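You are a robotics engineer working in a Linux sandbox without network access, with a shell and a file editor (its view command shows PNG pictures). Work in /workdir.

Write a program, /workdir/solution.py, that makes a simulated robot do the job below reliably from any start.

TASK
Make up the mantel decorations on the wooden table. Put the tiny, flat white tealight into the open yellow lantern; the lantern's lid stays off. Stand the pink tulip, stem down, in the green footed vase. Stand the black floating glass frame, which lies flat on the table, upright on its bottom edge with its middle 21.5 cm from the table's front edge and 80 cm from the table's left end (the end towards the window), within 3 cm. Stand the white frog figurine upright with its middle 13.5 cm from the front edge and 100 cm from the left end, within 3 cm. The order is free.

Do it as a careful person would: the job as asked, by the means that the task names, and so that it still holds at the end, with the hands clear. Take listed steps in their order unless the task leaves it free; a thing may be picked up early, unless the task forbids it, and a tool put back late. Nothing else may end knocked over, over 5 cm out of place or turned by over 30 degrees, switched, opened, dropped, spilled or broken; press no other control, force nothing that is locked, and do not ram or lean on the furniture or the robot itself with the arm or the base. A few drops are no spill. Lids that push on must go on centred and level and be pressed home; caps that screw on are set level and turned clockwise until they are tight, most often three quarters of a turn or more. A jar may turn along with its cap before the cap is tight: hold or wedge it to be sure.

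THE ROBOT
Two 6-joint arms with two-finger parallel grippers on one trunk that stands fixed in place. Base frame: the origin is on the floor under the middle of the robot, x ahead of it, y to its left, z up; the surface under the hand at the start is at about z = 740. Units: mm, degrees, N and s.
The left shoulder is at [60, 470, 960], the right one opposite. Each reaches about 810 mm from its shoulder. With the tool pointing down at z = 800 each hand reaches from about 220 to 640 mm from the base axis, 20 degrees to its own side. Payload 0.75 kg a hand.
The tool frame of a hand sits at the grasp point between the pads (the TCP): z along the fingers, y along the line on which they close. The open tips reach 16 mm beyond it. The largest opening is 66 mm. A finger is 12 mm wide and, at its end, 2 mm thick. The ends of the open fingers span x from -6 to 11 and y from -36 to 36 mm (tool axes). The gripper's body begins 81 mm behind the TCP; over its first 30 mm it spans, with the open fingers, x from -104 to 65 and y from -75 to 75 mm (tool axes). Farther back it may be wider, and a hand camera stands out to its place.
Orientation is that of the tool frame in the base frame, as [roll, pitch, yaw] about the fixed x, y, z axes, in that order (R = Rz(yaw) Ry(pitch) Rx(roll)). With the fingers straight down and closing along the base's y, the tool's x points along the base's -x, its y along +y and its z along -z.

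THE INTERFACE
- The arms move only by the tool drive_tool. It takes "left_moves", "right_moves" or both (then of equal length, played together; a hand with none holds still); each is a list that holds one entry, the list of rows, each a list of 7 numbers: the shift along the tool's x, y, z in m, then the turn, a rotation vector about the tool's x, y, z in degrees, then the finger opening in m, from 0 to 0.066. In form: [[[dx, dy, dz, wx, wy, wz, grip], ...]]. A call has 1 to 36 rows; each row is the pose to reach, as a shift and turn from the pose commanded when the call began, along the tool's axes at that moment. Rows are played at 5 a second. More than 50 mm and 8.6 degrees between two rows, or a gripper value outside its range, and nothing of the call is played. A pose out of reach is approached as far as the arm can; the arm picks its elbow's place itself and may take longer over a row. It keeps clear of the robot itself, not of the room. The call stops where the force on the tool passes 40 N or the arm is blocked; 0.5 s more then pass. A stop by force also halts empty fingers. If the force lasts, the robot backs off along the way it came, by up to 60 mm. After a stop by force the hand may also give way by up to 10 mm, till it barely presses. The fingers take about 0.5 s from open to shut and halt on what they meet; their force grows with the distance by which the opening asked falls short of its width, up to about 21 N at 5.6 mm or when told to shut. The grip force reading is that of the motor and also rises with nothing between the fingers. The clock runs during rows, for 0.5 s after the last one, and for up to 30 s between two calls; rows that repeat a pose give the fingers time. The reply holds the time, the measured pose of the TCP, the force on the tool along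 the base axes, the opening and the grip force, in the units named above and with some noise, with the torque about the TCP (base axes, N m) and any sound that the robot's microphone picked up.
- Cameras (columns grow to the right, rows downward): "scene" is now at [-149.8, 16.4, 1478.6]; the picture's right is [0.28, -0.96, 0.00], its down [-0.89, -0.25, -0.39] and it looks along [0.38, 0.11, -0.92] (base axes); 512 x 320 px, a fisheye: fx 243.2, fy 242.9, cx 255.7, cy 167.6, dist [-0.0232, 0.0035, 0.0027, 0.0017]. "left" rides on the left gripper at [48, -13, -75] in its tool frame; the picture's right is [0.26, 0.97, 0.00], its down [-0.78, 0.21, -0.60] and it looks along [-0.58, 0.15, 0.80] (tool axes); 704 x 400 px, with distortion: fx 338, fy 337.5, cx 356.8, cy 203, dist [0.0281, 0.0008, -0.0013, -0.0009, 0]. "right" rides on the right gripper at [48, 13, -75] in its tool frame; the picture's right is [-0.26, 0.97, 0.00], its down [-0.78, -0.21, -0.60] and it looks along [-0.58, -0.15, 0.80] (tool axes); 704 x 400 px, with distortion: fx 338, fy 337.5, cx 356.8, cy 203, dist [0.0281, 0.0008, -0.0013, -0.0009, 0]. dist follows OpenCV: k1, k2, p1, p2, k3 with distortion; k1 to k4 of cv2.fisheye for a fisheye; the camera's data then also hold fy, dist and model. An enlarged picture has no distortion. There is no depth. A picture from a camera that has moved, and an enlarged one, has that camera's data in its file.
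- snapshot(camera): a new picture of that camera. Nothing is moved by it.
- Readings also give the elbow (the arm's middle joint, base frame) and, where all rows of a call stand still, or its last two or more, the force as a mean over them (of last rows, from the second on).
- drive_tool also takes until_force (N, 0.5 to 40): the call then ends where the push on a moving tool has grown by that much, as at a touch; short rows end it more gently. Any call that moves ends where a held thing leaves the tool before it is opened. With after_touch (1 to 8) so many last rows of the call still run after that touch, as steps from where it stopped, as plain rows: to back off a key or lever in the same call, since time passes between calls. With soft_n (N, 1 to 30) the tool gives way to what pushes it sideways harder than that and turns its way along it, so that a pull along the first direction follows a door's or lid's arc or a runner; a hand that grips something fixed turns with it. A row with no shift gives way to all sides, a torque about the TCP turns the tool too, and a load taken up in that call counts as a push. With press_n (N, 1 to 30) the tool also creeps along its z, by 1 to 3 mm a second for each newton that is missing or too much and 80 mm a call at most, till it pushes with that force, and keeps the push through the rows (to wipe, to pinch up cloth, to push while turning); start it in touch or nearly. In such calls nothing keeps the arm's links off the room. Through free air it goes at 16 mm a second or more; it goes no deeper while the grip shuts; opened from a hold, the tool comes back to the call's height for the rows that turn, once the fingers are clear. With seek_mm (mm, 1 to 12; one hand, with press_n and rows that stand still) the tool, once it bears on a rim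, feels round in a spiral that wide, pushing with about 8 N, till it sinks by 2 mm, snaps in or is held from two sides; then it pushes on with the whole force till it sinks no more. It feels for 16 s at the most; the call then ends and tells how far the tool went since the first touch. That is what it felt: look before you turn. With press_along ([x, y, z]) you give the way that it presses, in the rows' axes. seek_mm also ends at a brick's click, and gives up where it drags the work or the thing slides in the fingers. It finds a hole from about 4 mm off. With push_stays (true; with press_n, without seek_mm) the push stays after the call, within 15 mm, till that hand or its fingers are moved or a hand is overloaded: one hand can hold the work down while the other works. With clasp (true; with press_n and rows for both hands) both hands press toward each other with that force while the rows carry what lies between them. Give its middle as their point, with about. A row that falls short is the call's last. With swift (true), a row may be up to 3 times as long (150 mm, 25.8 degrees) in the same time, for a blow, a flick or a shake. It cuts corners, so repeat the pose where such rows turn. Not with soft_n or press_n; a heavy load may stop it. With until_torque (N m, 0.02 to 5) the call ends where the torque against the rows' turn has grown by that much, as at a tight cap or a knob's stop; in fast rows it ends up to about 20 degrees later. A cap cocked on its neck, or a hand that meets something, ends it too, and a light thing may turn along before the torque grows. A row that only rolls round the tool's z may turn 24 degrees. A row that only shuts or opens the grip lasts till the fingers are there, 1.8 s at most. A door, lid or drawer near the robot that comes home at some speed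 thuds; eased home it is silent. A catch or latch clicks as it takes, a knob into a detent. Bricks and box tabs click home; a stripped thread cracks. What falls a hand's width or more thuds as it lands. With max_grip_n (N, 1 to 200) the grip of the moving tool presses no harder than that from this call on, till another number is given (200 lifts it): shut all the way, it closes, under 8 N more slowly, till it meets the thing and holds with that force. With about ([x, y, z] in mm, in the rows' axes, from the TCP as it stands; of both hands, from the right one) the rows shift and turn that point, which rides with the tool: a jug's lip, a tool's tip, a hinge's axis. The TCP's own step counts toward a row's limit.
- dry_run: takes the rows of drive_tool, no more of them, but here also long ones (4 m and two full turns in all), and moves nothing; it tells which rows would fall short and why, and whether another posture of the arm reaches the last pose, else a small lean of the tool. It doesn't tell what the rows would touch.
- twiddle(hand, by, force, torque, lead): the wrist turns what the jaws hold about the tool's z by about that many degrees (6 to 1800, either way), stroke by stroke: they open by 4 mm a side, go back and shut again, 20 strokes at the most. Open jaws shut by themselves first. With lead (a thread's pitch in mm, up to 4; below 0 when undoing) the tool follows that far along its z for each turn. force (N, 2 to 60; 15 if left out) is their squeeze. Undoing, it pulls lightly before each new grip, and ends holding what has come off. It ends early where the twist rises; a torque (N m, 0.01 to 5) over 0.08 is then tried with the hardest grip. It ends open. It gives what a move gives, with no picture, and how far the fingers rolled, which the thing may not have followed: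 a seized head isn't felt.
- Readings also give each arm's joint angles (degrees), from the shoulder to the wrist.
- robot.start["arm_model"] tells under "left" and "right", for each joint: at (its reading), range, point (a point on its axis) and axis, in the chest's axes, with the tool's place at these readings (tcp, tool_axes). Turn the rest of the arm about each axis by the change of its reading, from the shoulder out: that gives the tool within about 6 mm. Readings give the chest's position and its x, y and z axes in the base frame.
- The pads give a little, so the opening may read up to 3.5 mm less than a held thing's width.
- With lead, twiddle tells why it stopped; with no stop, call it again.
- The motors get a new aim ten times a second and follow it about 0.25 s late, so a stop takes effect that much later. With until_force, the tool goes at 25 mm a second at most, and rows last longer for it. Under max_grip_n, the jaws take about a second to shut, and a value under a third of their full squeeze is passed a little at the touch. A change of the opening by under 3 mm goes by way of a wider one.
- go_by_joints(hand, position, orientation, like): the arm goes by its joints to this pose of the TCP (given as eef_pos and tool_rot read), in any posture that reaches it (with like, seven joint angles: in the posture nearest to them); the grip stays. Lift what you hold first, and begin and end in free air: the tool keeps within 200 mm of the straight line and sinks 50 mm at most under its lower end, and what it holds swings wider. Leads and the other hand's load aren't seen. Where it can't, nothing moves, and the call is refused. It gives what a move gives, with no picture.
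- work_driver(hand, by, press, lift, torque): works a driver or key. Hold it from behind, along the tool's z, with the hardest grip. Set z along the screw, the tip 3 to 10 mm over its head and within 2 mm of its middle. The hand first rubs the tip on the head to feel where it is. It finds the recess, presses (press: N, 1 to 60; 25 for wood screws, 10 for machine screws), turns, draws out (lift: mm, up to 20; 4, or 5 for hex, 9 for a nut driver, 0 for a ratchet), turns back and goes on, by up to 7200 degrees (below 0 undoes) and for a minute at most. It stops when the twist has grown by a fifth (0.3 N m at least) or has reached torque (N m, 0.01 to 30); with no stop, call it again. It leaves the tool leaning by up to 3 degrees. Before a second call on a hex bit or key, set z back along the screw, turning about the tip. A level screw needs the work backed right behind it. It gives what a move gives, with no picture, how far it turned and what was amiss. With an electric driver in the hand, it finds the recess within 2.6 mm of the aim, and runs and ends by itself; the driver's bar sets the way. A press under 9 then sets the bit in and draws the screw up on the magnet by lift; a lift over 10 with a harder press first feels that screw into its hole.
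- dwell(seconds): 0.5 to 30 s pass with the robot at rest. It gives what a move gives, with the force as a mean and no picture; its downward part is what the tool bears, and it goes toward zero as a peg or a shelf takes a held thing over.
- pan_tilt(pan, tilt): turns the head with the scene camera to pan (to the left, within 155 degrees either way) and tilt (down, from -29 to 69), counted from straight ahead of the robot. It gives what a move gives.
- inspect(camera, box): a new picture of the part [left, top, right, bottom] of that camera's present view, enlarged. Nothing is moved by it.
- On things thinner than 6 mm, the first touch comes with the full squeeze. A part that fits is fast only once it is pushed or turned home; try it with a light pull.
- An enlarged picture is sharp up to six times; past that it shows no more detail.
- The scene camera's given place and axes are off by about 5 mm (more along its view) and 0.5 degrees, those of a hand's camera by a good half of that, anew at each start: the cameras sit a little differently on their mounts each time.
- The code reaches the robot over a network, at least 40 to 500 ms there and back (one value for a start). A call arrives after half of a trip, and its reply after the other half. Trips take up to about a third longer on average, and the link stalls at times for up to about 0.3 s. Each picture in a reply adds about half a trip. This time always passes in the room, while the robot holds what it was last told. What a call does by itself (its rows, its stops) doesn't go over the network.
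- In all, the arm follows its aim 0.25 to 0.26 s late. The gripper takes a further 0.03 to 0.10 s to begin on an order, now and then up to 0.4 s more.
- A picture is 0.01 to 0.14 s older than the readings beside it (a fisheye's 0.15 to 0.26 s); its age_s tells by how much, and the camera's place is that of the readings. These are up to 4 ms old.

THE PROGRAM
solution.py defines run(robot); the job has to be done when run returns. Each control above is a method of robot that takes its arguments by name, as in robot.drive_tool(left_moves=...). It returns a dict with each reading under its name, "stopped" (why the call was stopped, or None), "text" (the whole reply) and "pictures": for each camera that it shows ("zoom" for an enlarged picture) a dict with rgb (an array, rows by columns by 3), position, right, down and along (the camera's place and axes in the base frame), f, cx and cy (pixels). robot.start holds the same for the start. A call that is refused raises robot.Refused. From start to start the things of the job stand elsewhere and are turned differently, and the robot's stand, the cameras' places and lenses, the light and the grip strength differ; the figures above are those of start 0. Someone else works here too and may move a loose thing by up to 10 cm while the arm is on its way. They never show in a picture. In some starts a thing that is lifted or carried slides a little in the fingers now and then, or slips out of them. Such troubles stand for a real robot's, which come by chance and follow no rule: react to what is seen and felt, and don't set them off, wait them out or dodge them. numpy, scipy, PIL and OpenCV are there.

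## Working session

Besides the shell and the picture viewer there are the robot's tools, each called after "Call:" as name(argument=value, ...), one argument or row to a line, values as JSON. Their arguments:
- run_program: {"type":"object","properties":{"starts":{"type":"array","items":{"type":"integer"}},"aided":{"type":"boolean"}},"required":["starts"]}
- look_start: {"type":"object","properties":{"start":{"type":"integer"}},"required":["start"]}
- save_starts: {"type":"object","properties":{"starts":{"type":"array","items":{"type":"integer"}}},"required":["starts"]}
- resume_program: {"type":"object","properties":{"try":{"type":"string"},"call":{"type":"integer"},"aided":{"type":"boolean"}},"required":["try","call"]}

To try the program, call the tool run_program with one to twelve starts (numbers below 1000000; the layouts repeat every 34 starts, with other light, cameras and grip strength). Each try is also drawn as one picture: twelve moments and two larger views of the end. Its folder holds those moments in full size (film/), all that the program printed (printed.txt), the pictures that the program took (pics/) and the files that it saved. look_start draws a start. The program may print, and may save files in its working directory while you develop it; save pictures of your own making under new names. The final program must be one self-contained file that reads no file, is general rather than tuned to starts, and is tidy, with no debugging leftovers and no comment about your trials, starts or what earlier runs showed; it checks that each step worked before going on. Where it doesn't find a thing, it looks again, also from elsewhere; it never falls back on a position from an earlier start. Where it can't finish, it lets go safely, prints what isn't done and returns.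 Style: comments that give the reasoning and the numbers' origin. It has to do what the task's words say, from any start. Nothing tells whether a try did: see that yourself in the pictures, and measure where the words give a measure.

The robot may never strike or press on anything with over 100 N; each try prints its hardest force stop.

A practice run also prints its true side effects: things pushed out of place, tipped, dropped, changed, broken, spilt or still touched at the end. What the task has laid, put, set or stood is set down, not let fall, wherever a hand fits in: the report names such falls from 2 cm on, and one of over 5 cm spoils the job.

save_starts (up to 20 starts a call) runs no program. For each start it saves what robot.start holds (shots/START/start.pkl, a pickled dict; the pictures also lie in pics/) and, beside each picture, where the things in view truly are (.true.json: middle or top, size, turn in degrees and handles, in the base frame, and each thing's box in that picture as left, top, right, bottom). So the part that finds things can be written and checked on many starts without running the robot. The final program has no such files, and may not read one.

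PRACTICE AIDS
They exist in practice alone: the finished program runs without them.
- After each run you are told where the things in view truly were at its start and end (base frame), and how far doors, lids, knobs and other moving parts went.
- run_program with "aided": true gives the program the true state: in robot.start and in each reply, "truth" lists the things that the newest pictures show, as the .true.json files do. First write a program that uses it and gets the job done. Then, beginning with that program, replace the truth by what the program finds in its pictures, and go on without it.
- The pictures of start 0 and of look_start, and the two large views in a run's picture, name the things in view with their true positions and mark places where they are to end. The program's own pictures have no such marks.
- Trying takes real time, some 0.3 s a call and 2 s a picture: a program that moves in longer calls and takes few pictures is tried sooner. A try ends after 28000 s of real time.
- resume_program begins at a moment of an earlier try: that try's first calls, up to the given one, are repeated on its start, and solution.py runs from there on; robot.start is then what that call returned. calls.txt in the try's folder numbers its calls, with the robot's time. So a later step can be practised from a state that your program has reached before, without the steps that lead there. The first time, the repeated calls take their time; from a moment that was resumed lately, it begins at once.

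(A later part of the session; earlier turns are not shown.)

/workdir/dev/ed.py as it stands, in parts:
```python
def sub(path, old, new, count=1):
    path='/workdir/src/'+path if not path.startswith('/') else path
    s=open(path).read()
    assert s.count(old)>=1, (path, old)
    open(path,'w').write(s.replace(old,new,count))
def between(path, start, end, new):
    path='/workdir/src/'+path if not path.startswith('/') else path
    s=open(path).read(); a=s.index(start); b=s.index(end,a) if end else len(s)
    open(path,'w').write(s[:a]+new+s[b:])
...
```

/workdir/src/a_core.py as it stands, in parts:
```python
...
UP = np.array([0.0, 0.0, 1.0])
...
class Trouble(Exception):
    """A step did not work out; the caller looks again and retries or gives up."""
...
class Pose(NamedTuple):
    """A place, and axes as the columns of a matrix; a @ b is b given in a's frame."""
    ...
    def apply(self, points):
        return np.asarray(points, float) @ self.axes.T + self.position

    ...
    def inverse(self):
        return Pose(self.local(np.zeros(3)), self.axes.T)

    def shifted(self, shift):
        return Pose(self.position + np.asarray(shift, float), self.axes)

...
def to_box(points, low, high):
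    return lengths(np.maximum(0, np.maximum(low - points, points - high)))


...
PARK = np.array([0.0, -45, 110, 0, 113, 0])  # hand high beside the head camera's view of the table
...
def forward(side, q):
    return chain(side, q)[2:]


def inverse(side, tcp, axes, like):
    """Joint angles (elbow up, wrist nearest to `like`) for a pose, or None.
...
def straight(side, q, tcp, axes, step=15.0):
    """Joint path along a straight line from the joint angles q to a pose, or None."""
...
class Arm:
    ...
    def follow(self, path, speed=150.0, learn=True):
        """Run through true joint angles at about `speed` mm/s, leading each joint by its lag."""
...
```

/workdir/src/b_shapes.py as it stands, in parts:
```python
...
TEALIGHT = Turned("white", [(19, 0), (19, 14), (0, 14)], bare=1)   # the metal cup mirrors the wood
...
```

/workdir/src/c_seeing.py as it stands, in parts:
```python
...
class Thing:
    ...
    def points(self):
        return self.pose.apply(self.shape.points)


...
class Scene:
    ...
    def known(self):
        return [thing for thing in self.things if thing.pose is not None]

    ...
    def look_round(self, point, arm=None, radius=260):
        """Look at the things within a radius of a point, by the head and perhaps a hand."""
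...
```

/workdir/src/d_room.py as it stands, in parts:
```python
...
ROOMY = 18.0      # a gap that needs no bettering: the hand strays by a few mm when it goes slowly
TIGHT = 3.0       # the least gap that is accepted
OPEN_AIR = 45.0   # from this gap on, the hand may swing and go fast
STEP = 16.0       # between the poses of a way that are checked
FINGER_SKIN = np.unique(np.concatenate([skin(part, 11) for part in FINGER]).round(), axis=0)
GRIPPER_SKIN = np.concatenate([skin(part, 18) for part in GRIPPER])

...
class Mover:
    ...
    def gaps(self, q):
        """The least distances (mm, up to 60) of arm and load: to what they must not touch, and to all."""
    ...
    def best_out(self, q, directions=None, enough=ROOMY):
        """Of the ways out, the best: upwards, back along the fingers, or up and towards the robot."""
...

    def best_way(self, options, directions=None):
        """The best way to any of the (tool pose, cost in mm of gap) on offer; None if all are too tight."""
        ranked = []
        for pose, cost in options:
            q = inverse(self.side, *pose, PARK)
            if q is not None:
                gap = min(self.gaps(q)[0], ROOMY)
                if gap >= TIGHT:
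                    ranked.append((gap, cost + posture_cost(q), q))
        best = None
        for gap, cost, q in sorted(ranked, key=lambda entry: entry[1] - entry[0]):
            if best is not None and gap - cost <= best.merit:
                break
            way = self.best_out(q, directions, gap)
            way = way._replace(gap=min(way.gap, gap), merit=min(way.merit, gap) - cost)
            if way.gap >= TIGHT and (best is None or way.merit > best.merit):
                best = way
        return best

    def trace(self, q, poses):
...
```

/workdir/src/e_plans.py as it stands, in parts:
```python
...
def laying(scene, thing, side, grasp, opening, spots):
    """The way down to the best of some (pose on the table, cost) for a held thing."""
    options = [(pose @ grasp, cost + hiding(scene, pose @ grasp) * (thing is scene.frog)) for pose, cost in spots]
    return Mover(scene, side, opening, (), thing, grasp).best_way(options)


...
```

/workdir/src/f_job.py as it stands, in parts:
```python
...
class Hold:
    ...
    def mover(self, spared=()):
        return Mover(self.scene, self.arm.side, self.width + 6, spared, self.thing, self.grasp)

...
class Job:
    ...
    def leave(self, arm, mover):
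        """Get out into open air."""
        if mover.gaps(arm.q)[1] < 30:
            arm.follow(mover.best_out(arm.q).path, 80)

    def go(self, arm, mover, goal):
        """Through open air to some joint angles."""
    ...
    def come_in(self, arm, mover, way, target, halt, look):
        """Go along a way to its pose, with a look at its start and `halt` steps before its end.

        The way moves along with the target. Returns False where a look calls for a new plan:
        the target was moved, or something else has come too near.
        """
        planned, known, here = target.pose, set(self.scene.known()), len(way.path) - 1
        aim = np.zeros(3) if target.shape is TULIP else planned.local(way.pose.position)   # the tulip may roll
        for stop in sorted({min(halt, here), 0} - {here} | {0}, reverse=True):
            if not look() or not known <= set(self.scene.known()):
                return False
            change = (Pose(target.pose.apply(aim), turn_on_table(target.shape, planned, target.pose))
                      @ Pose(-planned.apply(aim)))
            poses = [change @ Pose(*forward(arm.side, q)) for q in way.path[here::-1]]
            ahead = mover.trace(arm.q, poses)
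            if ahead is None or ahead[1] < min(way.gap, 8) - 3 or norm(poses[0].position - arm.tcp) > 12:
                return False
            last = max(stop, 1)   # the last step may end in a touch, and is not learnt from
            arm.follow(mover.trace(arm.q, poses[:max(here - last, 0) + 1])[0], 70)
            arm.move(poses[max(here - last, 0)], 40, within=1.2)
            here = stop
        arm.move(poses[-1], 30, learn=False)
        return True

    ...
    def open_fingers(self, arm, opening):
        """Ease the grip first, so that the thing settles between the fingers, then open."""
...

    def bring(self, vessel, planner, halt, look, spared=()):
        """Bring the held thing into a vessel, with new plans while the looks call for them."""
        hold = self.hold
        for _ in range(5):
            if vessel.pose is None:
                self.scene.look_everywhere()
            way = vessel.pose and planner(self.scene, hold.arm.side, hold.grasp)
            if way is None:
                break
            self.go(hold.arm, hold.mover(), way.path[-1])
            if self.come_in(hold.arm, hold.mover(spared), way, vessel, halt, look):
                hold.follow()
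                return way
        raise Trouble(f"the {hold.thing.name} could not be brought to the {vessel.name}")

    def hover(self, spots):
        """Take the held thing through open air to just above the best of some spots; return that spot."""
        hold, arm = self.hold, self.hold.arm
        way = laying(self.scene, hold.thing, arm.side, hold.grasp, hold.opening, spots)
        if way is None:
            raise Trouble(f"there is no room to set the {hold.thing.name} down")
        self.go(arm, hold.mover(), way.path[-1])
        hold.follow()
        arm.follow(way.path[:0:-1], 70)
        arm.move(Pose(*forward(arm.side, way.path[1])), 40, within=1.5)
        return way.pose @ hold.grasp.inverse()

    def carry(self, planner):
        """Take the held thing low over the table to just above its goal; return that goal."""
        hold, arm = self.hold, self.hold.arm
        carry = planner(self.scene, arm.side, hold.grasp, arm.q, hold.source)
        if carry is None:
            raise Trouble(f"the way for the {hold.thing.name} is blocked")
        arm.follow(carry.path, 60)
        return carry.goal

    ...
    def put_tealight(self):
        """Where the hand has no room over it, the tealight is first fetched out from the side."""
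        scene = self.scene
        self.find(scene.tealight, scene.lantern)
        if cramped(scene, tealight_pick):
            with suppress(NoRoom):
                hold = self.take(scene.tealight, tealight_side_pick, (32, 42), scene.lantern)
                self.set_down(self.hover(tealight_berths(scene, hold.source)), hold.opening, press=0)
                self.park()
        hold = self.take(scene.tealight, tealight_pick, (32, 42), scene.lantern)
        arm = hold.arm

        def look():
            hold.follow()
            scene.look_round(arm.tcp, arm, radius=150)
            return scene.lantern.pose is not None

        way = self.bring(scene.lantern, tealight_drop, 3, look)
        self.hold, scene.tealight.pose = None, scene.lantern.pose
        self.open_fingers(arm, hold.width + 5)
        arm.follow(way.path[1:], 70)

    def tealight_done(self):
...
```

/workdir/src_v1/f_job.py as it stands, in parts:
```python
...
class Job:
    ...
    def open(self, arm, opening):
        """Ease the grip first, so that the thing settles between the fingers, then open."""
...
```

```bash
cd /workdir && sed -n 200,381p src/e_plans.py
```

```text
    return berths(scene, scene.tulip, start, sides_by_nearness(scene.vase.pose.position)[0], grasps)


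def stem_pick(scene):
    """By the bare stem, to lay the tulip elsewhere. It lies so low that the tips go to the table."""
    tulip = scene.tulip
    level = rot_z(heading(tulip.pose.axes[:, 0]))
    grasp_sets = []
    for along in (-150, -170, -190, -210):   # the nearer to the bloom, the better it is balanced
        spot = tulip.pose.apply([along, np.interp(along, *np.array(STEM).T[:2]), 0])
        for lean in (0, 15, -15, 30, 45):
            tips = at_height(spot, TABLE_Z + corner_dip(lean))
            grasp_sets.append((0.1 * abs(lean) + 0.08 * (-150 - along),
                               [tulip.pose.inverse() @ pinch(tips, level @ rot_y(-lean) @ rot_z(flip) @ DOWN)
                                for flip in (0, 180)]))
    return pick_to_lay(scene, tulip, 26, grasp_sets, tulip_berths(scene, tulip.pose))


def rail_grasps(rail, lean, aside=0):
    """A rail, by its angle from the top one, is pinched from the face's side with one fingertip 2 mm off the glass."""
    tips = (aside, FRAME.HALF[int(rail % 180 == 0)] - FRAME.RAIL / 2, FRAME.GLASS + 2 + corner_dip(lean))
    return [Pose(np.zeros(3), rot_z(rail)) @ pinch(tips, rot_y(lean) @ rot_z(flip) @ DOWN) for flip in (0, 180)]


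def frame_pick(scene):
    grasp_sets = [(0.1 * abs(lean) + 0.15 * abs(aside), [grasp])
                  for lean, aside in product(range(-30, 31, 10), (0, 25, -25)) for grasp in rail_grasps(0, lean, aside)]
    return pick_to_carry(scene, scene.frame, 40, grasp_sets, frame_carry)


def frame_pull_pick(scene):
    """By any rail, to pull the lying frame to where its top rail can be taken."""
    grasp_sets = [(0.1 * abs(lean), rail_grasps(rail, lean))
                  for rail, lean in product((0, 90, 180, 270), (0, 20, -20))]
    return pick_to_carry(scene, scene.frame, 40, grasp_sets, frame_pull)


class Carry(NamedTuple):
    """A low way for a held thing to just above its place, where it is to end, and the merit."""

    path: list
    goal: Pose
    merit: float


def best_carry(scene, side, thing, grasp, width, q, options):
    """The best of (the thing's poses on its way, its goal, cost)."""
    holder, releaser = Mover(scene, side, width, (), thing, grasp), Mover(scene, side, WIDE, [thing])
    best, hope = None, min(holder.gaps(q)[0], ROOMY) - 3
    for poses, goal, cost in sorted(options, key=lambda option: option[2]):
        if best is not None and hope - cost <= best.merit:
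            break
        there = holder.trace(q, [pose @ grasp for pose in poses])
        if there is None or there[1] < TIGHT:
            continue
        away = releaser.trace(there[0][-1], [goal @ grasp, backed_off(goal @ grasp, 50)])
        if away is not None and away[1] >= TIGHT:
            merit = min(there[1], away[1], ROOMY) - cost - max(posture_cost(q) for q in there[0][::3])
            if best is None or merit > best.merit:
                best = Carry(there[0], goal, merit)
    return best


def pick_to_carry(scene, thing, opening, grasp_sets, planner):
    def placing(pick):
        carry = planner(scene, pick.side, pick.grasp, pick.way.path[0], thing.pose)
        return carry and carry.merit

    room = np.clip(scene.room(thing.points(), thing).min(), TIGHT, ROOMY)   # no low way has more than its start
    return choose_pick(scene, thing, opening, grasp_sets, placing, room - 2)


def frame_pull(scene, side, grasp, q, start):
    """Straight away from the frame's middle, so that it trails behind the fingers, and not over the table's edge."""
    outwards = start.axes @ unit(grasp.position * [1, 1, 0])
    poses = [start.shifted(outwards * pull) for pull in range(20, 161, 10)]
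    spots = berths(scene, scene.frame, start, side, rail_grasps(0, 0) + rail_grasps(0, 20),
                   [pose for pose in poses if scene.table.local(pose.position)[0] > FRAME.HALF[1] + 10])
    return best_carry(scene, side, scene.frame, grasp, FRAME.RAIL, q, [([pose], pose, cost) for pose, cost in spots])


def frame_carry(scene, side, grasp, q, start):
    """Raise the frame about its bottom edge, then take it to its place 6 mm above the table.

    Held by one rail, the frame can hang but not stick out level, so its bottom edge stays on
    the table up to 60 degrees. It slides along its own length only: a sideways drag would turn
    it in the fingers. Sliding keeps the wrist, which ends 22 cm before it, clear of the robot;
    it goes with the cosine, so that the hand never has to reach farther than at the grasp.
    """
    place = scene.on_table(*FRAME_PLACE)
    across, top = start.axes[:, 0], start.axes[:, 1]
    edge = start.apply(-FRAME.HALF * [0, 1, 1])
    ahead = np.cross(UP, across)
    raised = angle_between(ahead, top)
    wanted = float(np.clip((place - edge) @ ahead + FRAME.HALF[2], 0, 200)) * (raised < 60)
    options = []
    for slide in {wanted, wanted * 0.6, wanted * 0.3}:
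        rise = [start.turned(turn(across * (90 - raised) * t), edge)
                .shifted(ahead * slide * (1 - np.cos(t * np.pi / 2)) + UP * 6 * np.clip(3 * t - 2, 0, 1))
                for t in np.arange(1, 10) / 9]
        for swing in (0, 15, -15, 30, -30):
            goal = Pose(place, scene.table.axes @ rot_z(swing)) @ FRAME.STANDING
            for height, cost in ((6, 0), (130, 8)):   # the second passes over the frog
                over = [pose.shifted(UP * (TABLE_Z + FRAME.HALF[1] + height - pose.position[2]))
                        for pose in (rise[-1], goal)]
                options.append((rise + over + [goal.shifted(UP * 6)], goal,
                                cost + 0.25 * abs(swing) + 0.03 * (wanted - slide)))
    return best_carry(scene, side, scene.frame, grasp, FRAME.RAIL, q, options)


def frog_spots(scene):
    """At its place, best facing the front and with room behind it in case it falls.

    It leans forwards by 3 degrees, which is the middle of the range that it settles from.
    """
    place = scene.on_table(*FROG_PLACE) + 2 * UP
    behind = skin(box((40, 130), (-50, 60), (25, 25)), 25)
    poses = {yaw: Pose(place, scene.table.axes @ rot_z(yaw) @ rot_y(-3)) for yaw in range(-180, 180, 15)}
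    return [(pose, 0.04 * abs(yaw) + 0.2 * max(0, 25 - scene.room(pose.apply(behind), scene.frog).min()))
            for yaw, pose in poses.items()]


def low_carry(spots):
    """A planner that keeps the frog low over the table where the way is free, so that a slip does no harm."""
    def plan(scene, side, grasp, q, start):
        options = [([start.shifted(UP * height), goal.shifted(UP * height), goal.shifted(UP * 15)], goal,
                    cost + 0.08 * (height - 15)) for (goal, cost), height in product(spots, (15, 60, 130, 260))]
        return best_carry(scene, side, scene.frog, grasp, 40, q, options)

    return plan


def frog_pick(scene):
    """By the round head, which is over its centre of mass; best from above, and from the face to the back."""
    grasp_sets = [(0.15 * abs(lean) + min(0.2 * abs(twist), 5),
                   [Pose(FROG_HEAD, rot_z(twist) @ rot_x(lean) @ rot_z(flip) @ DOWN)])
                  for lean in range(-60, 61, 15) for twist in (0, 20, -20, 90, 55, -55) for flip in (90, -90)]
    return pick_to_carry(scene, scene.frog, WIDE, grasp_sets, low_carry(frog_spots(scene)[::2]))


def lying_frog_grasps(pose, lean, twist=0):
    """By the sides of the head. The hand leans towards the crown, by what it will point down once that is up."""
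    crownwards = Pose(pose.apply(FROG_HEAD), rot_z(heading(pose.axes[:, 2]) + twist))
    return [pose.inverse() @ crownwards @ Pose(np.zeros(3), rot_y(lean) @ rot_z(flip) @ DOWN) for flip in (0, 180)]


def frog_raising_pick(scene):
    grasp_sets = [(rank + 0.25 * abs(twist), [grasp]) for rank, lean in enumerate((45, 30, 60, 15, 0))
                  for twist in (0, 15, -15) for grasp in lying_frog_grasps(scene.frog.pose, lean, twist)]
    return pick_to_lay(scene, scene.frog, WIDE, grasp_sets, frog_spots(scene))


def frog_berths(scene, start):
    """Where there is room to stand it up. A turn costs, as the hand has to make it close to the table."""
    spots = berths(scene, scene.frog, start, sides_by_nearness(start.position)[0], lying_frog_grasps(start, 15))
    return [(pose, cost + 0.03 * norm(turn_vector(pose.axes @ start.axes.T))) for pose, cost in spots][:30]


def frog_leg_pick(scene):
    """By the folded leg, which is on top when the frog lies on its back, to pull it out of a tight spot."""
    pose = scene.frog.pose
    level = rot_z(heading(pose.axes[:, 2]) + 90)
    fingers = np.concatenate(both_fingers(FINGER_SKIN, LEG_OPENING))
    grasp_sets = []
    for spot, lean, roll, flip in product(FROG_LEG, range(-45, 46, 15), (0, 15, -15, 30, -30), (0, 180)):
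        tool = pinch(pose.apply(spot), level @ rot_x(roll) @ rot_y(lean) @ rot_z(flip) @ DOWN)
        grasp = pose.inverse() @ backed_off(tool, -9)
        if FROG.distance(grasp.apply(fingers)).min() > 1.5:
            grasp_sets.append((0.1 * abs(lean) + 0.2 * abs(roll), [grasp]))
    return pick_to_carry(scene, scene.frog, LEG_OPENING, grasp_sets, low_carry(frog_berths(scene, pose)))


def viewpoint(scene, side, eye, point):
    """The way to where the hand camera is at `eye` and sees a point.

    It sees from 5 to 66 degrees off the fingers, and past their tips from 35 degrees on.
    """
    sight = point - eye
    aim = rot_z(heading(sight)) @ rot_y(angle_between(sight, UP))
    options = [(Pose(eye, aim @ rot_z(roll) @ rot_y(off)) @ Pose(-HAND_CAMERA), 0.1 * (48 - off))
               for off in (48, 30, 15) for roll in range(0, 360, 30)]
    return Mover(scene, side, WIDE).best_way(options, [UP])
```

```bash
cd /workdir && cat dev/ed.py; ls runs | wc -l; ls runs/*/log.txt | wc -l; grep -l STOPPED runs/0[2-4]*/log.txt; echo; grep -h "truth" runs/03[0-9]*/log.txt runs/04[0-4]*/log.txt | grep -E "vase|lantern" | head -50; echo; cat runs/040_start214/log.txt | cut -c1-220
```

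```text
def sub(path, old, new, count=1):
    path='/workdir/src/'+path if not path.startswith('/') else path
    s=open(path).read()
    assert s.count(old)>=1, (path, old)
    open(path,'w').write(s.replace(old,new,count))
def between(path, start, end, new):
    path='/workdir/src/'+path if not path.startswith('/') else path
    s=open(path).read(); a=s.index(start); b=s.index(end,a) if end else len(s)
    open(path,'w').write(s[:a]+new+s[b:])
A,B,C,D,E,F='a_core.py','b_shapes.py','c_seeing.py','d_room.py','e_plans.py','f_job.py'
130
95
runs/022_start114/log.txt
runs/023_start114/log.txt
runs/024_start114/log.txt
runs/028_start114/log.txt
runs/029_start116/log.txt
runs/030_start114/log.txt
runs/035_start126/log.txt
runs/038_start201/log.txt
runs/038_start206/log.txt
runs/038_start211/log.txt

  179 #64       truth footed vase [410.0, 460.0, 828.0] -> [457.0, 436.0, 828.0] yaw -92.0 tilt 0
  430 #193      truth footed vase [421.0, 394.0, 828.0] -> [415.0, 394.0, 828.0] yaw -142.0 tilt 0

  147 #51  calib rms 0.32 n14 [-10.8  -1.7  -0.5   0.1   0.2  -0.4] [(array([-0.7, -0.4,  0.8,  2.6,  0.6,  4.2]), array([-1.5, -0.2,  0.6])), (array([ 0.1, -0.2,  0.6, -0.5,  1.6, -2.8]), array([-1. ,  0.3,  2.7]))]
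  147 #51  table [200.3 843.4] -0.10 true [205. 850.]
  147 #61     upd lantern seen err [-10.3  -3.7] moved 0 yaw 0
  147 #61     upd vase seen err [-8.1 -4.5] moved 0 yaw 0
  147 #61     upd frame seen err [-7.4 -1.1] moved 0 yaw -90
  147 #61     upd frog seen err [-5.7  1.2] moved 0 yaw 1
  147 #61     upd tulip seen err [-2.3 -2.2] moved 0 yaw 1
  147 #61     upd tealight seen err [-4.7 -1.9] moved 0 yaw 0
  147 #61  tealight_done  -> False (0s)
  197 #76    come_in tealight gap 18 tilt 0 n5 q[-11, 12, 149, 0, 20, 19] miss [-0.8 -0.7  0. ] F [4.6 0.3 7.3] -> True (22s)
  199 #77   take  -> left w 36.8 grasp [-0.4 -1.  18.5] (44s)
  201 #78      held tealight in tool [-6.  -0.7  8.9] tilt 0 w 36.8 z 822
  207 #79      held tealight in tool [-2.6  5.5  7.3] tilt 0 w 36.8 z 1023
  207 #81       upd lantern seen err [-6.3 -0.7] moved 3 yaw 0
  210 #84       upd lantern seen err [-6.6 -0.6] moved 0 yaw 0
  214 #86   come_in lantern gap 17 tilt 0 n5 q[35, 9, 99, 0, 73, 5] miss [ 2.2  0.4 -0.3] F [ 2.1 -0.3  6.8] -> True (21s)
  215 #87   SOUND heard: thud
  215 #87      truth tealight [386.0, 246.0, 951.0] -> [386.0, 246.0, 753.0] yaw -114.0 tilt 0
  220 #90  put_tealight  -> None (108s)
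  226 #94   look_down  -> True (9s)
  226 #94  tealight_done  -> True (11s)
  226 #94  tulip_done  -> False (0s)
  238 #103        upd lantern seen err [-6.8 -1.7] moved 1 yaw 0
  252 #112    come_in tulip gap 18 tilt 0 n11 q[28, 15, 143, 0, 22, 29] miss [-0.3 -0.1  0.1] F [ 4.6 -0.5  7.8] -> True (35s)
  254 #113       truth silk tulip [366.0, 359.0, 751.0] -> [364.0, 367.0, 751.0] yaw -83.0 tilt 86
  254 #113   take  -> left w 2.7 grasp [-189.3   -1.7   11.2] (54s)
  259 #114      held tulip in tool [-85.3  12.9   4.1] tilt 87 w 1.6 z 916
  265 #115      held tulip in tool [-80.1   5.9   4.2] tilt 87 w 1.6 z 932
  271 #117       held tulip in tool [-77.6   5.3   6.6] tilt 87 w 1.6 z 760
  274 #119        truth silk tulip [281.0, 430.0, 754.0] -> [283.0, 431.0, 752.0] yaw 4.0 tilt 87
  279 #122    release [[286.0, -291.0, 790.0], 0] -> None (8s)
  279 #122   set_down  -> None (9s)
  287 #125       upd tulip seen err [-4.3  1.1] moved 15 yaw 96
  295 #131        upd tulip seen err [-4.3  1.1] moved 0 yaw 96
  299 #135        upd tulip seen err [-4.3  1.1] moved 0 yaw 96
  305 #137    come_in tulip gap 18 tilt 8 n6 q[-16, 14, 144, -3, 30, 82] miss [ 0.9 -1.2  0.2] F [5.5 1.4 7.8] -> True (22s)
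  306 #138       truth silk tulip [283.0, 431.0, 752.0] -> [279.0, 430.0, 757.0] yaw 2.0 tilt 90
  306 #138   take  -> left w 15.3 grasp [-0.5 -2.   5. ] (37s)
  316 #141      held tulip in tool [105.6  -1.2   2.3] tilt 91 w 15.0 z 824
  327 #143      held tulip in tool [105.3  10.5   8.3] tilt 5 w 14.9 z 1192
  327 #147     held_tulip was [ 411.6  462.3 1087. ] true [[413.0, 474.0, 1085.0], 4] -> mid [ 407.4  469.3 1087.3] tilt 4 (10s)
  327 #147    look_at_tulip  -> False (13s)
  327 #147   come_in vase gap 18 tilt 87 n13 q[-20, -10, 158, -44, -62, 21] miss [  0.3  -0.4 189.1] F [13.3  0.7  5.3] -> False (13s)
  331 #152     held_tulip was [ 413.5  461.1 1089.2] true [[419.0, 465.0, 1088.0], 1] -> mid [ 413.5  461.1 1089.2] tilt 0 (8s)
  331 #152    look_at_tulip  -> True (10s)
  336 #158     held_tulip was [ 414.3  460.8 1073.9] true [[421.0, 464.0, 1074.0], 1] -> mid [ 414.6  460.  1073.9] tilt 1 (8s)
  336 #158    look_at_tulip  -> True (11s)
  343 #159       held tulip in tool [106.6   6.6  11. ] tilt 1 w 14.8 z 1019
  347 #162   come_in vase gap 18 tilt 90 n13 q[-14, -8, 160, -30, -65, 16] miss [0.5 0.1 3.9] F [ 0.5  2.2 12.8] -> True (45s)
  353 #166       truth silk tulip [420.0, 463.0, 899.0] -> [406.0, 476.0, 892.0] yaw -119.0 tilt 19
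  356 #167       truth silk tulip [406.0, 476.0, 892.0] -> [404.0, 473.0, 892.0] yaw -108.0 tilt 20
  356 #167   release [[286.0, -291.0, 790.0], 0] -> None (12s)
  356 #167  put_tulip  -> None (243s)
  366 #174  tulip_done  -> True (19s)
  373 #176  frame_done  -> False (8s)
  392 #189    come_in frame gap 18 tilt 0 n5 q[45, 53, 60, 0, 67, -45] miss [-0.2  0.9 -1.2] F [5.3 4.9 5.1] -> True (19s)
  394 #190   take  -> right w 16.3 grasp [ -1.3 104.8  18.3] (31s)
  406 #192      held frame in tool [ -0.3 102.6  23.8] tilt 2 w 16.6 z 958
  416 #199        truth floating frame [418.0, 45.0, 854.0] -> [415.0, 45.0, 854.0] yaw 90.0 tilt 0
  416 #199    release [[286.0, -291.0, 790.0], 0] -> None (11s)
  416 #199   set_down  -> None (15s)
  416 #199  put_frame  -> None (69s)
  424 #201      upd frame seen err [-7.2 -0.8] moved 6 yaw -91
  424 #201  frame_done  -> True (10s)
  424 #202  frog_done  -> False (2s)
  438 #212    come_in frog gap 18 tilt 0 n6 q[41, 8, 131, 0, 40, -50] miss [0.2 0.1 0.3] F [2.9 1.6 7.3] -> True (15s)
  440 #213   take  -> right w 35.6 grasp [ 4.7 15.4 80.3] (26s)
  444 #214      held frog in tool [15.3  0.9 30.5] tilt 2 w 34.6 z 835
  444 #216    held_frog true [[333.0, -159.0, 805.0], 2] -> back 0.2 side 1.8 c [ 326.4 -158.9  803.8] (5s)
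  444 #216   look_at_frog  -> 4.058849276475603 (5s)
  453 #221        grip 40/200 frog [339.0, -156.0, 790.0] 1 -> [339.0, -156.0, 790.0] 0 z 820.0
  455 #223        grip 66/200 frog [339.0, -156.0, 790.0] 0 -> [339.0, -156.0, 790.0] 0 z 820.0
  458 #224    release [[339.0, -156.0, 790.0], 0] -> None (8s)
  458 #224   stand_frog  -> None (17s)
  458 #224  put_frog  -> None (56s)
  464 #227      upd frog seen err [-6.3 -0.2] moved 5 yaw 0
  464 #227  frog_done  -> True (9s)
  470 #231   look_down  -> True (8s)
  470 #231  tealight_done  -> True (10s)
  482 #238  tulip_done  -> True (20s)
  489 #240  frame_done  -> True (8s)
  489 #241  frog_done  -> True (2s)
  489 #241  real 980
```

```bash
cd /workdir && cat dev/off.py; cat dev/all34.py; cat dev/mc.py; ls runs/040_start214 | head; nproc; du -sh runs
```

```text
import sys,pickle,glob,os
exec(open('/workdir/src/a_core.py').read())
for f in sorted(glob.glob('/workdir/src/[b-y]_*.py')): exec(compile(open(f).read(),f,'exec'))
np.set_printoptions(linewidth=200,suppress=True,precision=1)
def mk(d):
    v=View.__new__(View); v.__dict__.update(d); return v
def mont(ims,cols):
    h=max(i.shape[0] for i in ims); w=max(i.shape[1] for i in ims)
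    rows=(len(ims)+cols-1)//cols
    M=np.zeros((rows*h,cols*w,3),np.uint8)
    for i,im in enumerate(ims): M[i//cols*h:i//cols*h+im.shape[0],i%cols*w:i%cols*w+im.shape[1]]=im
    return M
def save(name,im): cv2.imwrite('/workdir/pics/'+name+'.png',np.ascontiguousarray(im[:,:,::-1]))
def plane(v,O,A,B,ra,rb,s=2.5,grid=20,gamma=1.0):
    a=np.arange(ra[0],ra[1],1/s); b=np.arange(rb[0],rb[1],1/s)
    P=O+a[None,:,None]*A+b[:,None,None]*B
    im=sample(v.rgb,v.pixels(P.reshape(-1,3)).reshape(len(b),len(a),2))
    im=((im/255.)**gamma*255).astype(np.uint8); o=im.copy()
    for x in range(int(np.ceil(ra[0]/grid))*grid,ra[1],grid):
        c=int((x-ra[0])*s); cv2.line(o,(c,0),(c,len(b)),(255,0,0) if x==0 else (0,255,255),1)
    for x in range(int(np.ceil(rb[0]/grid))*grid,rb[1],grid):
        c=int((x-rb[0])*s); cv2.line(o,(0,c),(len(a),c),(255,0,0) if x==0 else (0,255,255),1)
    im=cv2.addWeighted(im,0.65,o,0.35,0)
    for x in range(int(np.ceil(ra[0]/grid))*grid,ra[1],grid): cv2.putText(im,str(x),(int((x-ra[0])*s)+1,10),0,0.35,(255,255,0))
    for x in range(int(np.ceil(rb[0]/grid))*grid,rb[1],grid): cv2.putText(im,str(x),(0,int((x-rb[0])*s)-1),0,0.35,(255,255,0))
    return im
def load_look(run,n):
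    d=pickle.load(open(f'/workdir/runs/{run}/look_{n:04d}.pkl','rb'))
    v=dict(d['view']); v['rgb']=cv2.imdecode(v['rgb'],1); d['view']=mk(v)
    d['look']=Look(d['view'],d['wood'],d['parts']); return d
def fake_arms():
    from types import SimpleNamespace as NS
    return {k:NS(balks=[]) for k in MIRROR}
def scene_from(d):
    S=Scene.__new__(Scene); S.arms=fake_arms()
    S.things=[Thing("lantern", LANTERN), Thing("lid", LID), Thing("vase", VASE), Thing("frame", FRAME),Thing("frog", FROG), Thing("tulip", TULIP), Thing("tealight", TEALIGHT)]
    S.lantern,S.lid,S.vase,S.frame,S.frog,S.tulip,S.tealight=S.things
    for t in S.things:
        p,t.resting=d['things'][t.name]; t.pose=p and Pose(*p)
    S.table=d['table'] and Pose(*d['table']); return S
def outline(im,view,parts,col=(255,0,255)):
    m=cover(view,parts,0).astype(np.uint8); cs,_=cv2.findContours(m,cv2.RETR_LIST,cv2.CHAIN_APPROX_NONE); cv2.drawContours(im,cs,-1,col,1); return im
def drawn(d,S=None):
    S=S or scene_from(d); im=d['view'].rgb.copy()
    for t in S.known(): outline(im,d['view'],t.parts())
    return outline(im,d['view'],d['parts'],(0,255,255))
import sys
a=sys.argv[1:]; sys.argv=sys.argv[:1]
exec(open('/workdir/dev/mc.py').read())
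for s in (range(int(a[0]),int(a[1])) if a[0]!='-' else map(int,a[1:])):
    S=scene_of(s); out=[f'L{s}']; t=time.time()
    try: whole(S,out)
    except Trouble as e: out.append('TROUBLE '+str(e)[:30])
    print(*out,'(%.0fs)'%(time.time()-t),flush=True)
__name__='x'; exec(open('/workdir/dev/plan_all.py').read())
def free(S,th):
    P=S.table.local(th.points())*[1,-1,1]
    return P[:,0].min()>5 and P[:,1].min()>5 and min(to_box(P,*np.array([a,b,(-100,h)],float).T).min() for a,b,h in KEEP_OUT)>0 and all(min(o.shape.distance(o.pose.local(th.points())).min(),th.shape.distance(th.pose.local(o.points())).min())>5 for o in S.known() if o is not th)
def whole(S,out):
    def routes(p,th,w):
        Mover(S,p.side,p.opening).route(PARK,p.way.path[-1])
        c=Mover(S,p.side,40,(),th,p.grasp); o=c.best_out(p.way.path[0]); c.route(o.path[-1],w.path[-1]); return min(o.gap,w.gap,p.way.gap)
    out.append('teal')
    if cramped(S,tealight_pick):
        with suppress(NoRoom):
            p=tealight_side_pick(S); w=laying(S,S.tealight,p.side,p.grasp,50,tealight_berths(S,S.tealight.pose)); out.append('side%.0f t%.0f'%(routes(p,S.tealight,w),angle_between(p.way.pose.axes[:,2],-UP))); S.tealight.pose=w.pose@p.grasp.inverse()
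    p=tealight_pick(S); w=tealight_drop(S,p.side,p.grasp); out.append('%.0f'%routes(p,S.tealight,w)); S.tealight.pose=S.lantern.pose
    out.append('tulip')
    if cramped(S,tulip_pick):
        with suppress(NoRoom):
            p=stem_pick(S); w=laying(S,S.tulip,p.side,p.grasp,26,tulip_berths(S,S.tulip.pose)); out.append('stem%.0f'%routes(p,S.tulip,w)); S.tulip.pose=w.pose@p.grasp.inverse()
    p=tulip_pick(S); w=tulip_insertion(S,p.side,p.grasp); out.append('%.0f'%routes(p,S.tulip,w)); S.tulip.pose=w.pose@p.grasp.inverse()
    m=Mover(S,p.side,WIDE); q=m.trace(w.path[0],off_the_bloom(w.pose))[0][-1]; m.shunned=[Thing('s',SWAY,S.vase.pose)]; g0=m.gaps(q)[1]
    if g0<30: o=m.best_out(q); q=o.path[-1]; out.append('sway%.0f/%.0f n%d'%(g0,o.gap,len(o.path)))
    m.route(q,PARK)
    if cramped(S,frame_pick):
        with suppress(NoRoom):
            p=frame_pull_pick(S); c=frame_pull(S,p.side,p.grasp,p.way.path[0],S.frame.pose); out.append('pull%s'%(c.goal.position-S.frame.pose.position)[:2].round()); S.frame.pose=c.goal
    for name,th,pk,cy in (('frame',S.frame,frame_pick,frame_carry),('frog',S.frog,frog_pick,low_carry(frog_spots(S)[::2]))):
        out.append(name); p=pk(S); Mover(S,p.side,p.opening).route(PARK,p.way.path[-1]); c=cy(S,p.side,p.grasp,p.way.path[0],th.pose); th.pose=c.goal; out.append('%.0f/%.0f t%.0f'%(p.way.gap,c.merit,angle_between(p.way.pose.axes[:,2],-UP)))
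def case(seed,which=None):
    rng=np.random.default_rng(seed); s=int(rng.integers(34)); S=scene_of(s)
    th=getattr(S,which or ['lantern','vase','tulip','tealight','frame','frog'][seed%6]); p0=th.pose
    for _ in range(200):
        th.pose=p0.turned(rot_z(rng.uniform(-20,20))).shifted(rot_z(rng.uniform(0,360))@[rng.uniform(40,100),0,0])
        if free(S,th): break
    else: th.pose=p0
    return S,[f'{seed} L{s} {th.name} {(th.pose.position-p0.position)[:2].round()}']
if len(sys.argv)>2:
  for seed in (range(int(sys.argv[1]),int(sys.argv[2])) if sys.argv[1]!='-' else map(int,sys.argv[2:])):
    S,out=case(seed,os.environ.get('WHICH')); t=time.time()
    try: whole(S,out)
    except Trouble as e: out.append('TROUBLE '+str(e)[:30])
    print(*out,'(%.0fs)'%(time.time()-t),flush=True)
calls.txt
film.png
log.txt
look_0051.pkl
look_0061.pkl
look_0062.pkl
look_0063.pkl
look_0064.pkl
look_0065.pkl
look_0068.pkl
2
2.8G	runs
```

```bash
cd /workdir && cp -r src src_v5 && cat dev/plan_all.py | head -30 && python - <<'EOF'
exec(open('dev/ed.py').read())
sub(D, '''STEP = 16.0       # between the poses of a way that are checked
''', '''STEP = 16.0       # between the poses of a way that are checked
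STRAY = np.array([100.0, 100.0, 0.0])   # how far someone else may move a thing
''')
sub(D, '''    def best_way(self, options, directions=None):''', '''    def to_the_top(self, path):
        """A path continued upwards, as far as the arm can, till no thing can be moved into the way."""
        zones = [(thing.points().min(0) - STRAY, thing.points().max(0) + STRAY)
                 for thing in self.scene.known() if thing is not self.load]
        path, pose = list(path), Pose(*forward(self.side, path[-1]))
        while any(to_box(pose.apply(self.body), *zone).min() < ROOMY for zone in zones):
            pose = pose.shifted(STEP * UP)
            step = straight(self.side, path[-1], *pose)
            # A step of reach is kept in hand, as the way moves along with its target.
            if step is None or self.gaps(step[-1])[1] < 30 or inverse(self.side, *pose.shifted(STEP * UP), PARK) is None:
                break
            path.append(step[-1])
        return path

    def best_way(self, options, directions=None):''')
sub(D, '''            if way.gap >= TIGHT and (best is None or way.merit > best.merit):
                best = way
        return best
''', '''            if way.gap >= TIGHT and (best is None or way.merit > best.merit):
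                best = way
        return best and best._replace(path=self.to_the_top(best.path))
''')
sub(F, '''        """Get out into open air."""
        if mover.gaps(arm.q)[1] < 30:
            arm.follow(mover.best_out(arm.q).path, 80)
''', '''        """Get out into open air."""
        path = mover.to_the_top(mover.best_out(arm.q).path if mover.gaps(arm.q)[1] < 30 else [arm.q])
        if len(path) > 1:
            arm.follow(path, 80)
''')
sub(F, '''        """Go along a way to its pose, with a look at its start and `halt` steps before its end.
''', '''        """Go along a way to its pose, with a look every 5 cm up to `halt` steps before its end.
''')
sub(F, '''        for stop in sorted({min(halt, here), 0} - {here} | {0}, reverse=True):''',
 '''        for stop in reversed([0, *range(halt, here, 3)]):''')
EOF
(timeout 560 python dev/all34.py 0 17 > /tmp/a.txt 2>&1 &  timeout 560 python dev/all34.py 17 34 > /tmp/b.txt 2>&1; wait); cat /tmp/a.txt /tmp/b.txt
```

```text
exec(open('/workdir/dev/off.py').read())
import json,time
class FakeEyes:
    class whole: position=np.array([-133,0,1492.])
def scene_of(s):
    th={}
    for c in ['scene','left','right']:
        for t in json.load(open(f'/workdir/shots/{s}/pics/000_{c}.true.json'))['things']: th.setdefault(t['name'],t)
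    t=th['framing table']; t=np.array(t.get('top',t.get('centre')),float)
    S=Scene.__new__(Scene); S.eyes=FakeEyes; S.arms=fake_arms()
    S.things=[Thing("lantern", LANTERN), Thing("lid", LID), Thing("vase", VASE), Thing("frame", FRAME),Thing("frog", FROG), Thing("tulip", TULIP), Thing("tealight", TEALIGHT)]
    S.lantern,lid,S.vase,S.frame,S.frog,S.tulip,S.tealight=S.things
    S.table=Pose(t+[-320,900,0])
    P=lambda n:Pose(at_height(th[n]['centre'],740))
    S.lantern.pose=P('ceramic lantern');S.vase.pose=P('footed vase');S.tealight.pose=P('tealight');S.frog.pose=P('frog figurine')
    lid.pose=Pose(t+[-175,755,0]); S.frame.pose=Pose(t+[-171,-30,0])@FRAME.FLAT
    S.tulip.pose=Pose(t+[-159+105,411,0])@TULIP.rests[0]
    return S
def desc(w): 
    z=w.pose.axes[:,2]
    return f"gap {w.gap:.0f} m {w.merit:.0f} tilt {angle_between(z,-UP):.0f} hd {heading(z):.0f} xh {heading(w.pose.axes[:,0]):.0f} z {w.pose.position[2]:.0f} n{len(w.path)} q {np.round(w.path[0]).astype(int).tolist()}"
def plan(s):
    S=scene_of(s); print('START',s)
    for name,th,pk in (('teal',S.tealight,tealight_pick),('tulip',S.tulip,tulip_pick),('frame',S.frame,frame_pick),('frog',S.frog,frog_pick)):
        t=time.time()
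        if os.environ.get('ONLY') and name not in os.environ['ONLY']:
            if name=='teal': th.pose=S.lantern.pose
            continue
        try:
            try: p=pk(S)
L0 teal 15 tulip 13 sway17/32 n3 frame 18/11 t0 frog 18/14 t0 (5s)
L1 teal 15 tulip 13 sway17/32 n3 frame 18/16 t0 frog 18/13 t0 (5s)
L2 teal 18 tulip stem7 18 frame 18/14 t20 frog 18/13 t0 (7s)
L3 teal 15 tulip stem7 18 frame 18/16 t0 frog 18/13 t0 (5s)
L4 teal 15 tulip stem7 18 frame 18/14 t20 frog 18/13 t0 (5s)
L5 teal 15 tulip 13 sway17/32 n3 frame 18/16 t10 frog 18/14 t0 (5s)
L6 teal 18 tulip 12 sway17/32 n3 frame 18/15 t10 frog 18/14 t0 (3s)
L7 teal 18 tulip 13 sway17/32 n3 frame 18/15 t10 frog 18/13 t0 (3s)
L8 teal 15 tulip 9 sway18/33 n3 frame 18/15 t10 frog 18/13 t0 (5s)
L9 teal 15 tulip 13 sway17/32 n3 frame 18/14 t20 frog 18/13 t0 (5s)
L10 teal 18 tulip stem7 18 frame 18/16 t0 frog 18/14 t0 (4s)
L11 teal 18 tulip 13 sway18/33 n3 frame 18/15 t20 frog 18/13 t0 (3s)
L12 teal 15 tulip 13 sway18/33 n3 frame 18/15 t20 frog 18/14 t0 (5s)
L13 teal 18 tulip 13 sway17/32 n3 frame 18/16 t0 frog 18/13 t0 (3s)
L14 teal 18 tulip 13 sway18/33 n3 frame 18/16 t0 frog 18/13 t0 (2s)
L15 teal 18 tulip 13 sway17/32 n3 frame 18/15 t10 frog 18/13 t0 (3s)
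L16 teal 18 tulip stem11 18 frame 18/11 t0 frog 18/14 t0 (7s)
L17 teal 16 tulip 13 sway17/32 n3 frame 18/16 t0 frog 18/13 t0 (4s)
L18 teal 18 tulip 13 sway18/33 n3 frame 18/16 t0 frog 18/13 t0 (4s)
L19 teal 14 tulip 13 sway17/32 n3 frame 18/12 t0 frog 18/13 t0 (7s)
L20 teal 10 tulip 13 sway17/32 n3 frame 18/16 t10 frog 18/13 t0 (4s)
L21 teal 18 tulip 9 sway30/45 n3 frame 18/15 t10 frog 18/13 t0 (2s)
L22 teal 18 tulip 13 sway17/32 n3 frame 18/16 t0 frog 18/14 t0 (6s)
L23 teal 18 tulip 13 sway18/33 n3 frame 18/14 t20 frog 18/13 t0 (4s)
L24 teal 18 tulip 13 sway17/32 n3 frame 18/16 t0 frog 18/14 t0 (5s)
L25 teal 18 tulip 13 sway17/32 n3 frame 18/16 t0 frog 18/14 t0 (3s)
L26 teal 18 tulip stem7 18 frame 18/10 t0 frog 18/13 t0 (7s)
L27 teal 15 tulip 13 sway17/32 n3 frame 18/14 t20 frog 18/13 t0 (5s)
L28 teal 18 tulip 13 sway17/32 n3 frame 18/16 t0 frog 18/13 t0 (5s)
L29 teal 15 tulip 13 sway17/32 n3 frame 18/15 t10 frog 18/13 t0 (3s)
L30 teal 15 tulip stem7 18 frame 18/16 t0 frog 18/13 t0 (4s)
L31 teal 15 tulip 13 sway17/32 n3 frame 18/14 t0 frog 18/14 t0 (3s)
L32 teal 18 tulip stem7 18 frame 18/16 t0 frog 18/13 t0 (5s)
L33 teal 15 tulip 13 sway17/32 n3 frame 18/16 t0 frog 18/13 t0 (8s)
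```

```bash
cd /workdir && python - <<'EOF'
exec(open('dev/ed.py').read())
between(F, '''    def hover(self, spots):''', '''    def carry(self, planner):''', '''    def hover(self, spots):
        """Take the held thing through open air to a step above the best of some spots; return that spot."""
        hold, arm = self.hold, self.hold.arm
        for _ in range(5):
            way = laying(self.scene, hold.thing, arm.side, hold.grasp, hold.opening, spots)
            if way is None:
                break
            spot = Thing("spot", hold.thing.shape, way.pose @ hold.grasp.inverse())
            self.go(arm, hold.mover(), way.path[-1])
            if self.come_in(arm, hold.mover(), way._replace(path=way.path[1:]), spot, 3, self.look_below):
                hold.follow()
                return spot.pose
        raise Trouble(f"there is no room to set the {hold.thing.name} down")

''')
sub(F, '''    def bring(self, vessel, planner, halt, look, spared=()):''', '''    def look_below(self):
        """Check on the held thing and look round it. Only the tealight leaves the hand camera a free view."""
        hold = self.hold
        hold.follow()
        self.scene.look_round(hold.arm.tcp, hold.arm if hold.thing.shape is TEALIGHT else None)
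        return True

    def bring(self, vessel, planner, halt, look, spared=()):''')
sub(F, '''        arm = hold.arm

        def look():
            hold.follow()
            scene.look_round(arm.tcp, arm, radius=150)
            return scene.lantern.pose is not None

        way = self.bring(scene.lantern, tealight_drop, 3, look)
        self.hold, scene.tealight.pose = None, scene.lantern.pose
        self.open_fingers(arm, hold.width + 5)
        arm.follow(way.path[1:], 70)
''', '''        way = self.bring(scene.lantern, tealight_drop, 3, self.look_below)
        self.hold, scene.tealight.pose = None, scene.lantern.pose
        self.open_fingers(hold.arm, hold.width + 5)
        hold.arm.follow(way.path[1:], 70)
''')
EOF
grep -n "look()" -B8 -A12 src/f_job.py | sed -n 1,70p
```

```text
86-        """Go along a way to its pose, with a look every 5 cm up to `halt` steps before its end.
87-
88-        The way moves along with the target. Returns False where a look calls for a new plan:
89-        the target was moved, or something else has come too near.
90-        """
91-        planned, known, here = target.pose, set(self.scene.known()), len(way.path) - 1
92-        aim = np.zeros(3) if target.shape is TULIP else planned.local(way.pose.position)   # the tulip may roll
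93-        for stop in reversed([0, *range(halt, here, 3)]):
94:            if not look() or not known <= set(self.scene.known()):
95-                return False
96-            change = (Pose(target.pose.apply(aim), turn_on_table(target.shape, planned, target.pose))
97-                      @ Pose(-planned.apply(aim)))
98-            poses = [change @ Pose(*forward(arm.side, q)) for q in way.path[here::-1]]
99-            ahead = mover.trace(arm.q, poses)
100-            if ahead is None or ahead[1] < min(way.gap, 8) - 3 or norm(poses[0].position - arm.tcp) > 12:
101-                return False
102-            last = max(stop, 1)   # the last step may end in a touch, and is not learnt from
103-            arm.follow(mover.trace(arm.q, poses[:max(here - last, 0) + 1])[0], 70)
104-            arm.move(poses[max(here - last, 0)], 40, within=1.2)
105-            here = stop
106-        arm.move(poses[-1], 30, learn=False)
--
168-            if stance is not None and thing is not scene.tulip and angle_between(stance, thing.pose.axes[2]) > 45:
169-                raise Trouble(f"the {thing.name} has tipped over")
170-            pick = planner(scene)
171-            arm, mover = self.arms[pick.side], Mover(scene, pick.side, pick.opening, [thing])
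172-            self.park(but=arm)
173-            self.go(arm, Mover(scene, pick.side, max(arm.width, pick.opening)), pick.way.path[-1])
174-            arm.set_grip(pick.opening)
175-
176:            def look():
177-                scene.look_round(arm.tcp, arm)
178-                return thing.pose is not None
179-
180-            if self.come_in(arm, mover, pick.way, thing, 3, look):
181-                break
182-        else:
183-            raise Trouble(f"the {thing.name} could not be approached")
184-        if not widths[0] <= arm.set_grip(0) <= widths[1]:
185-            width = arm.width
186-            self.open_fingers(arm, pick.opening)
187-            raise Trouble(f"the fingers closed to {width:.0f} mm: that is not the {thing.name}")
188-        self.hold = Hold(scene, arm, thing, pick.opening)
```

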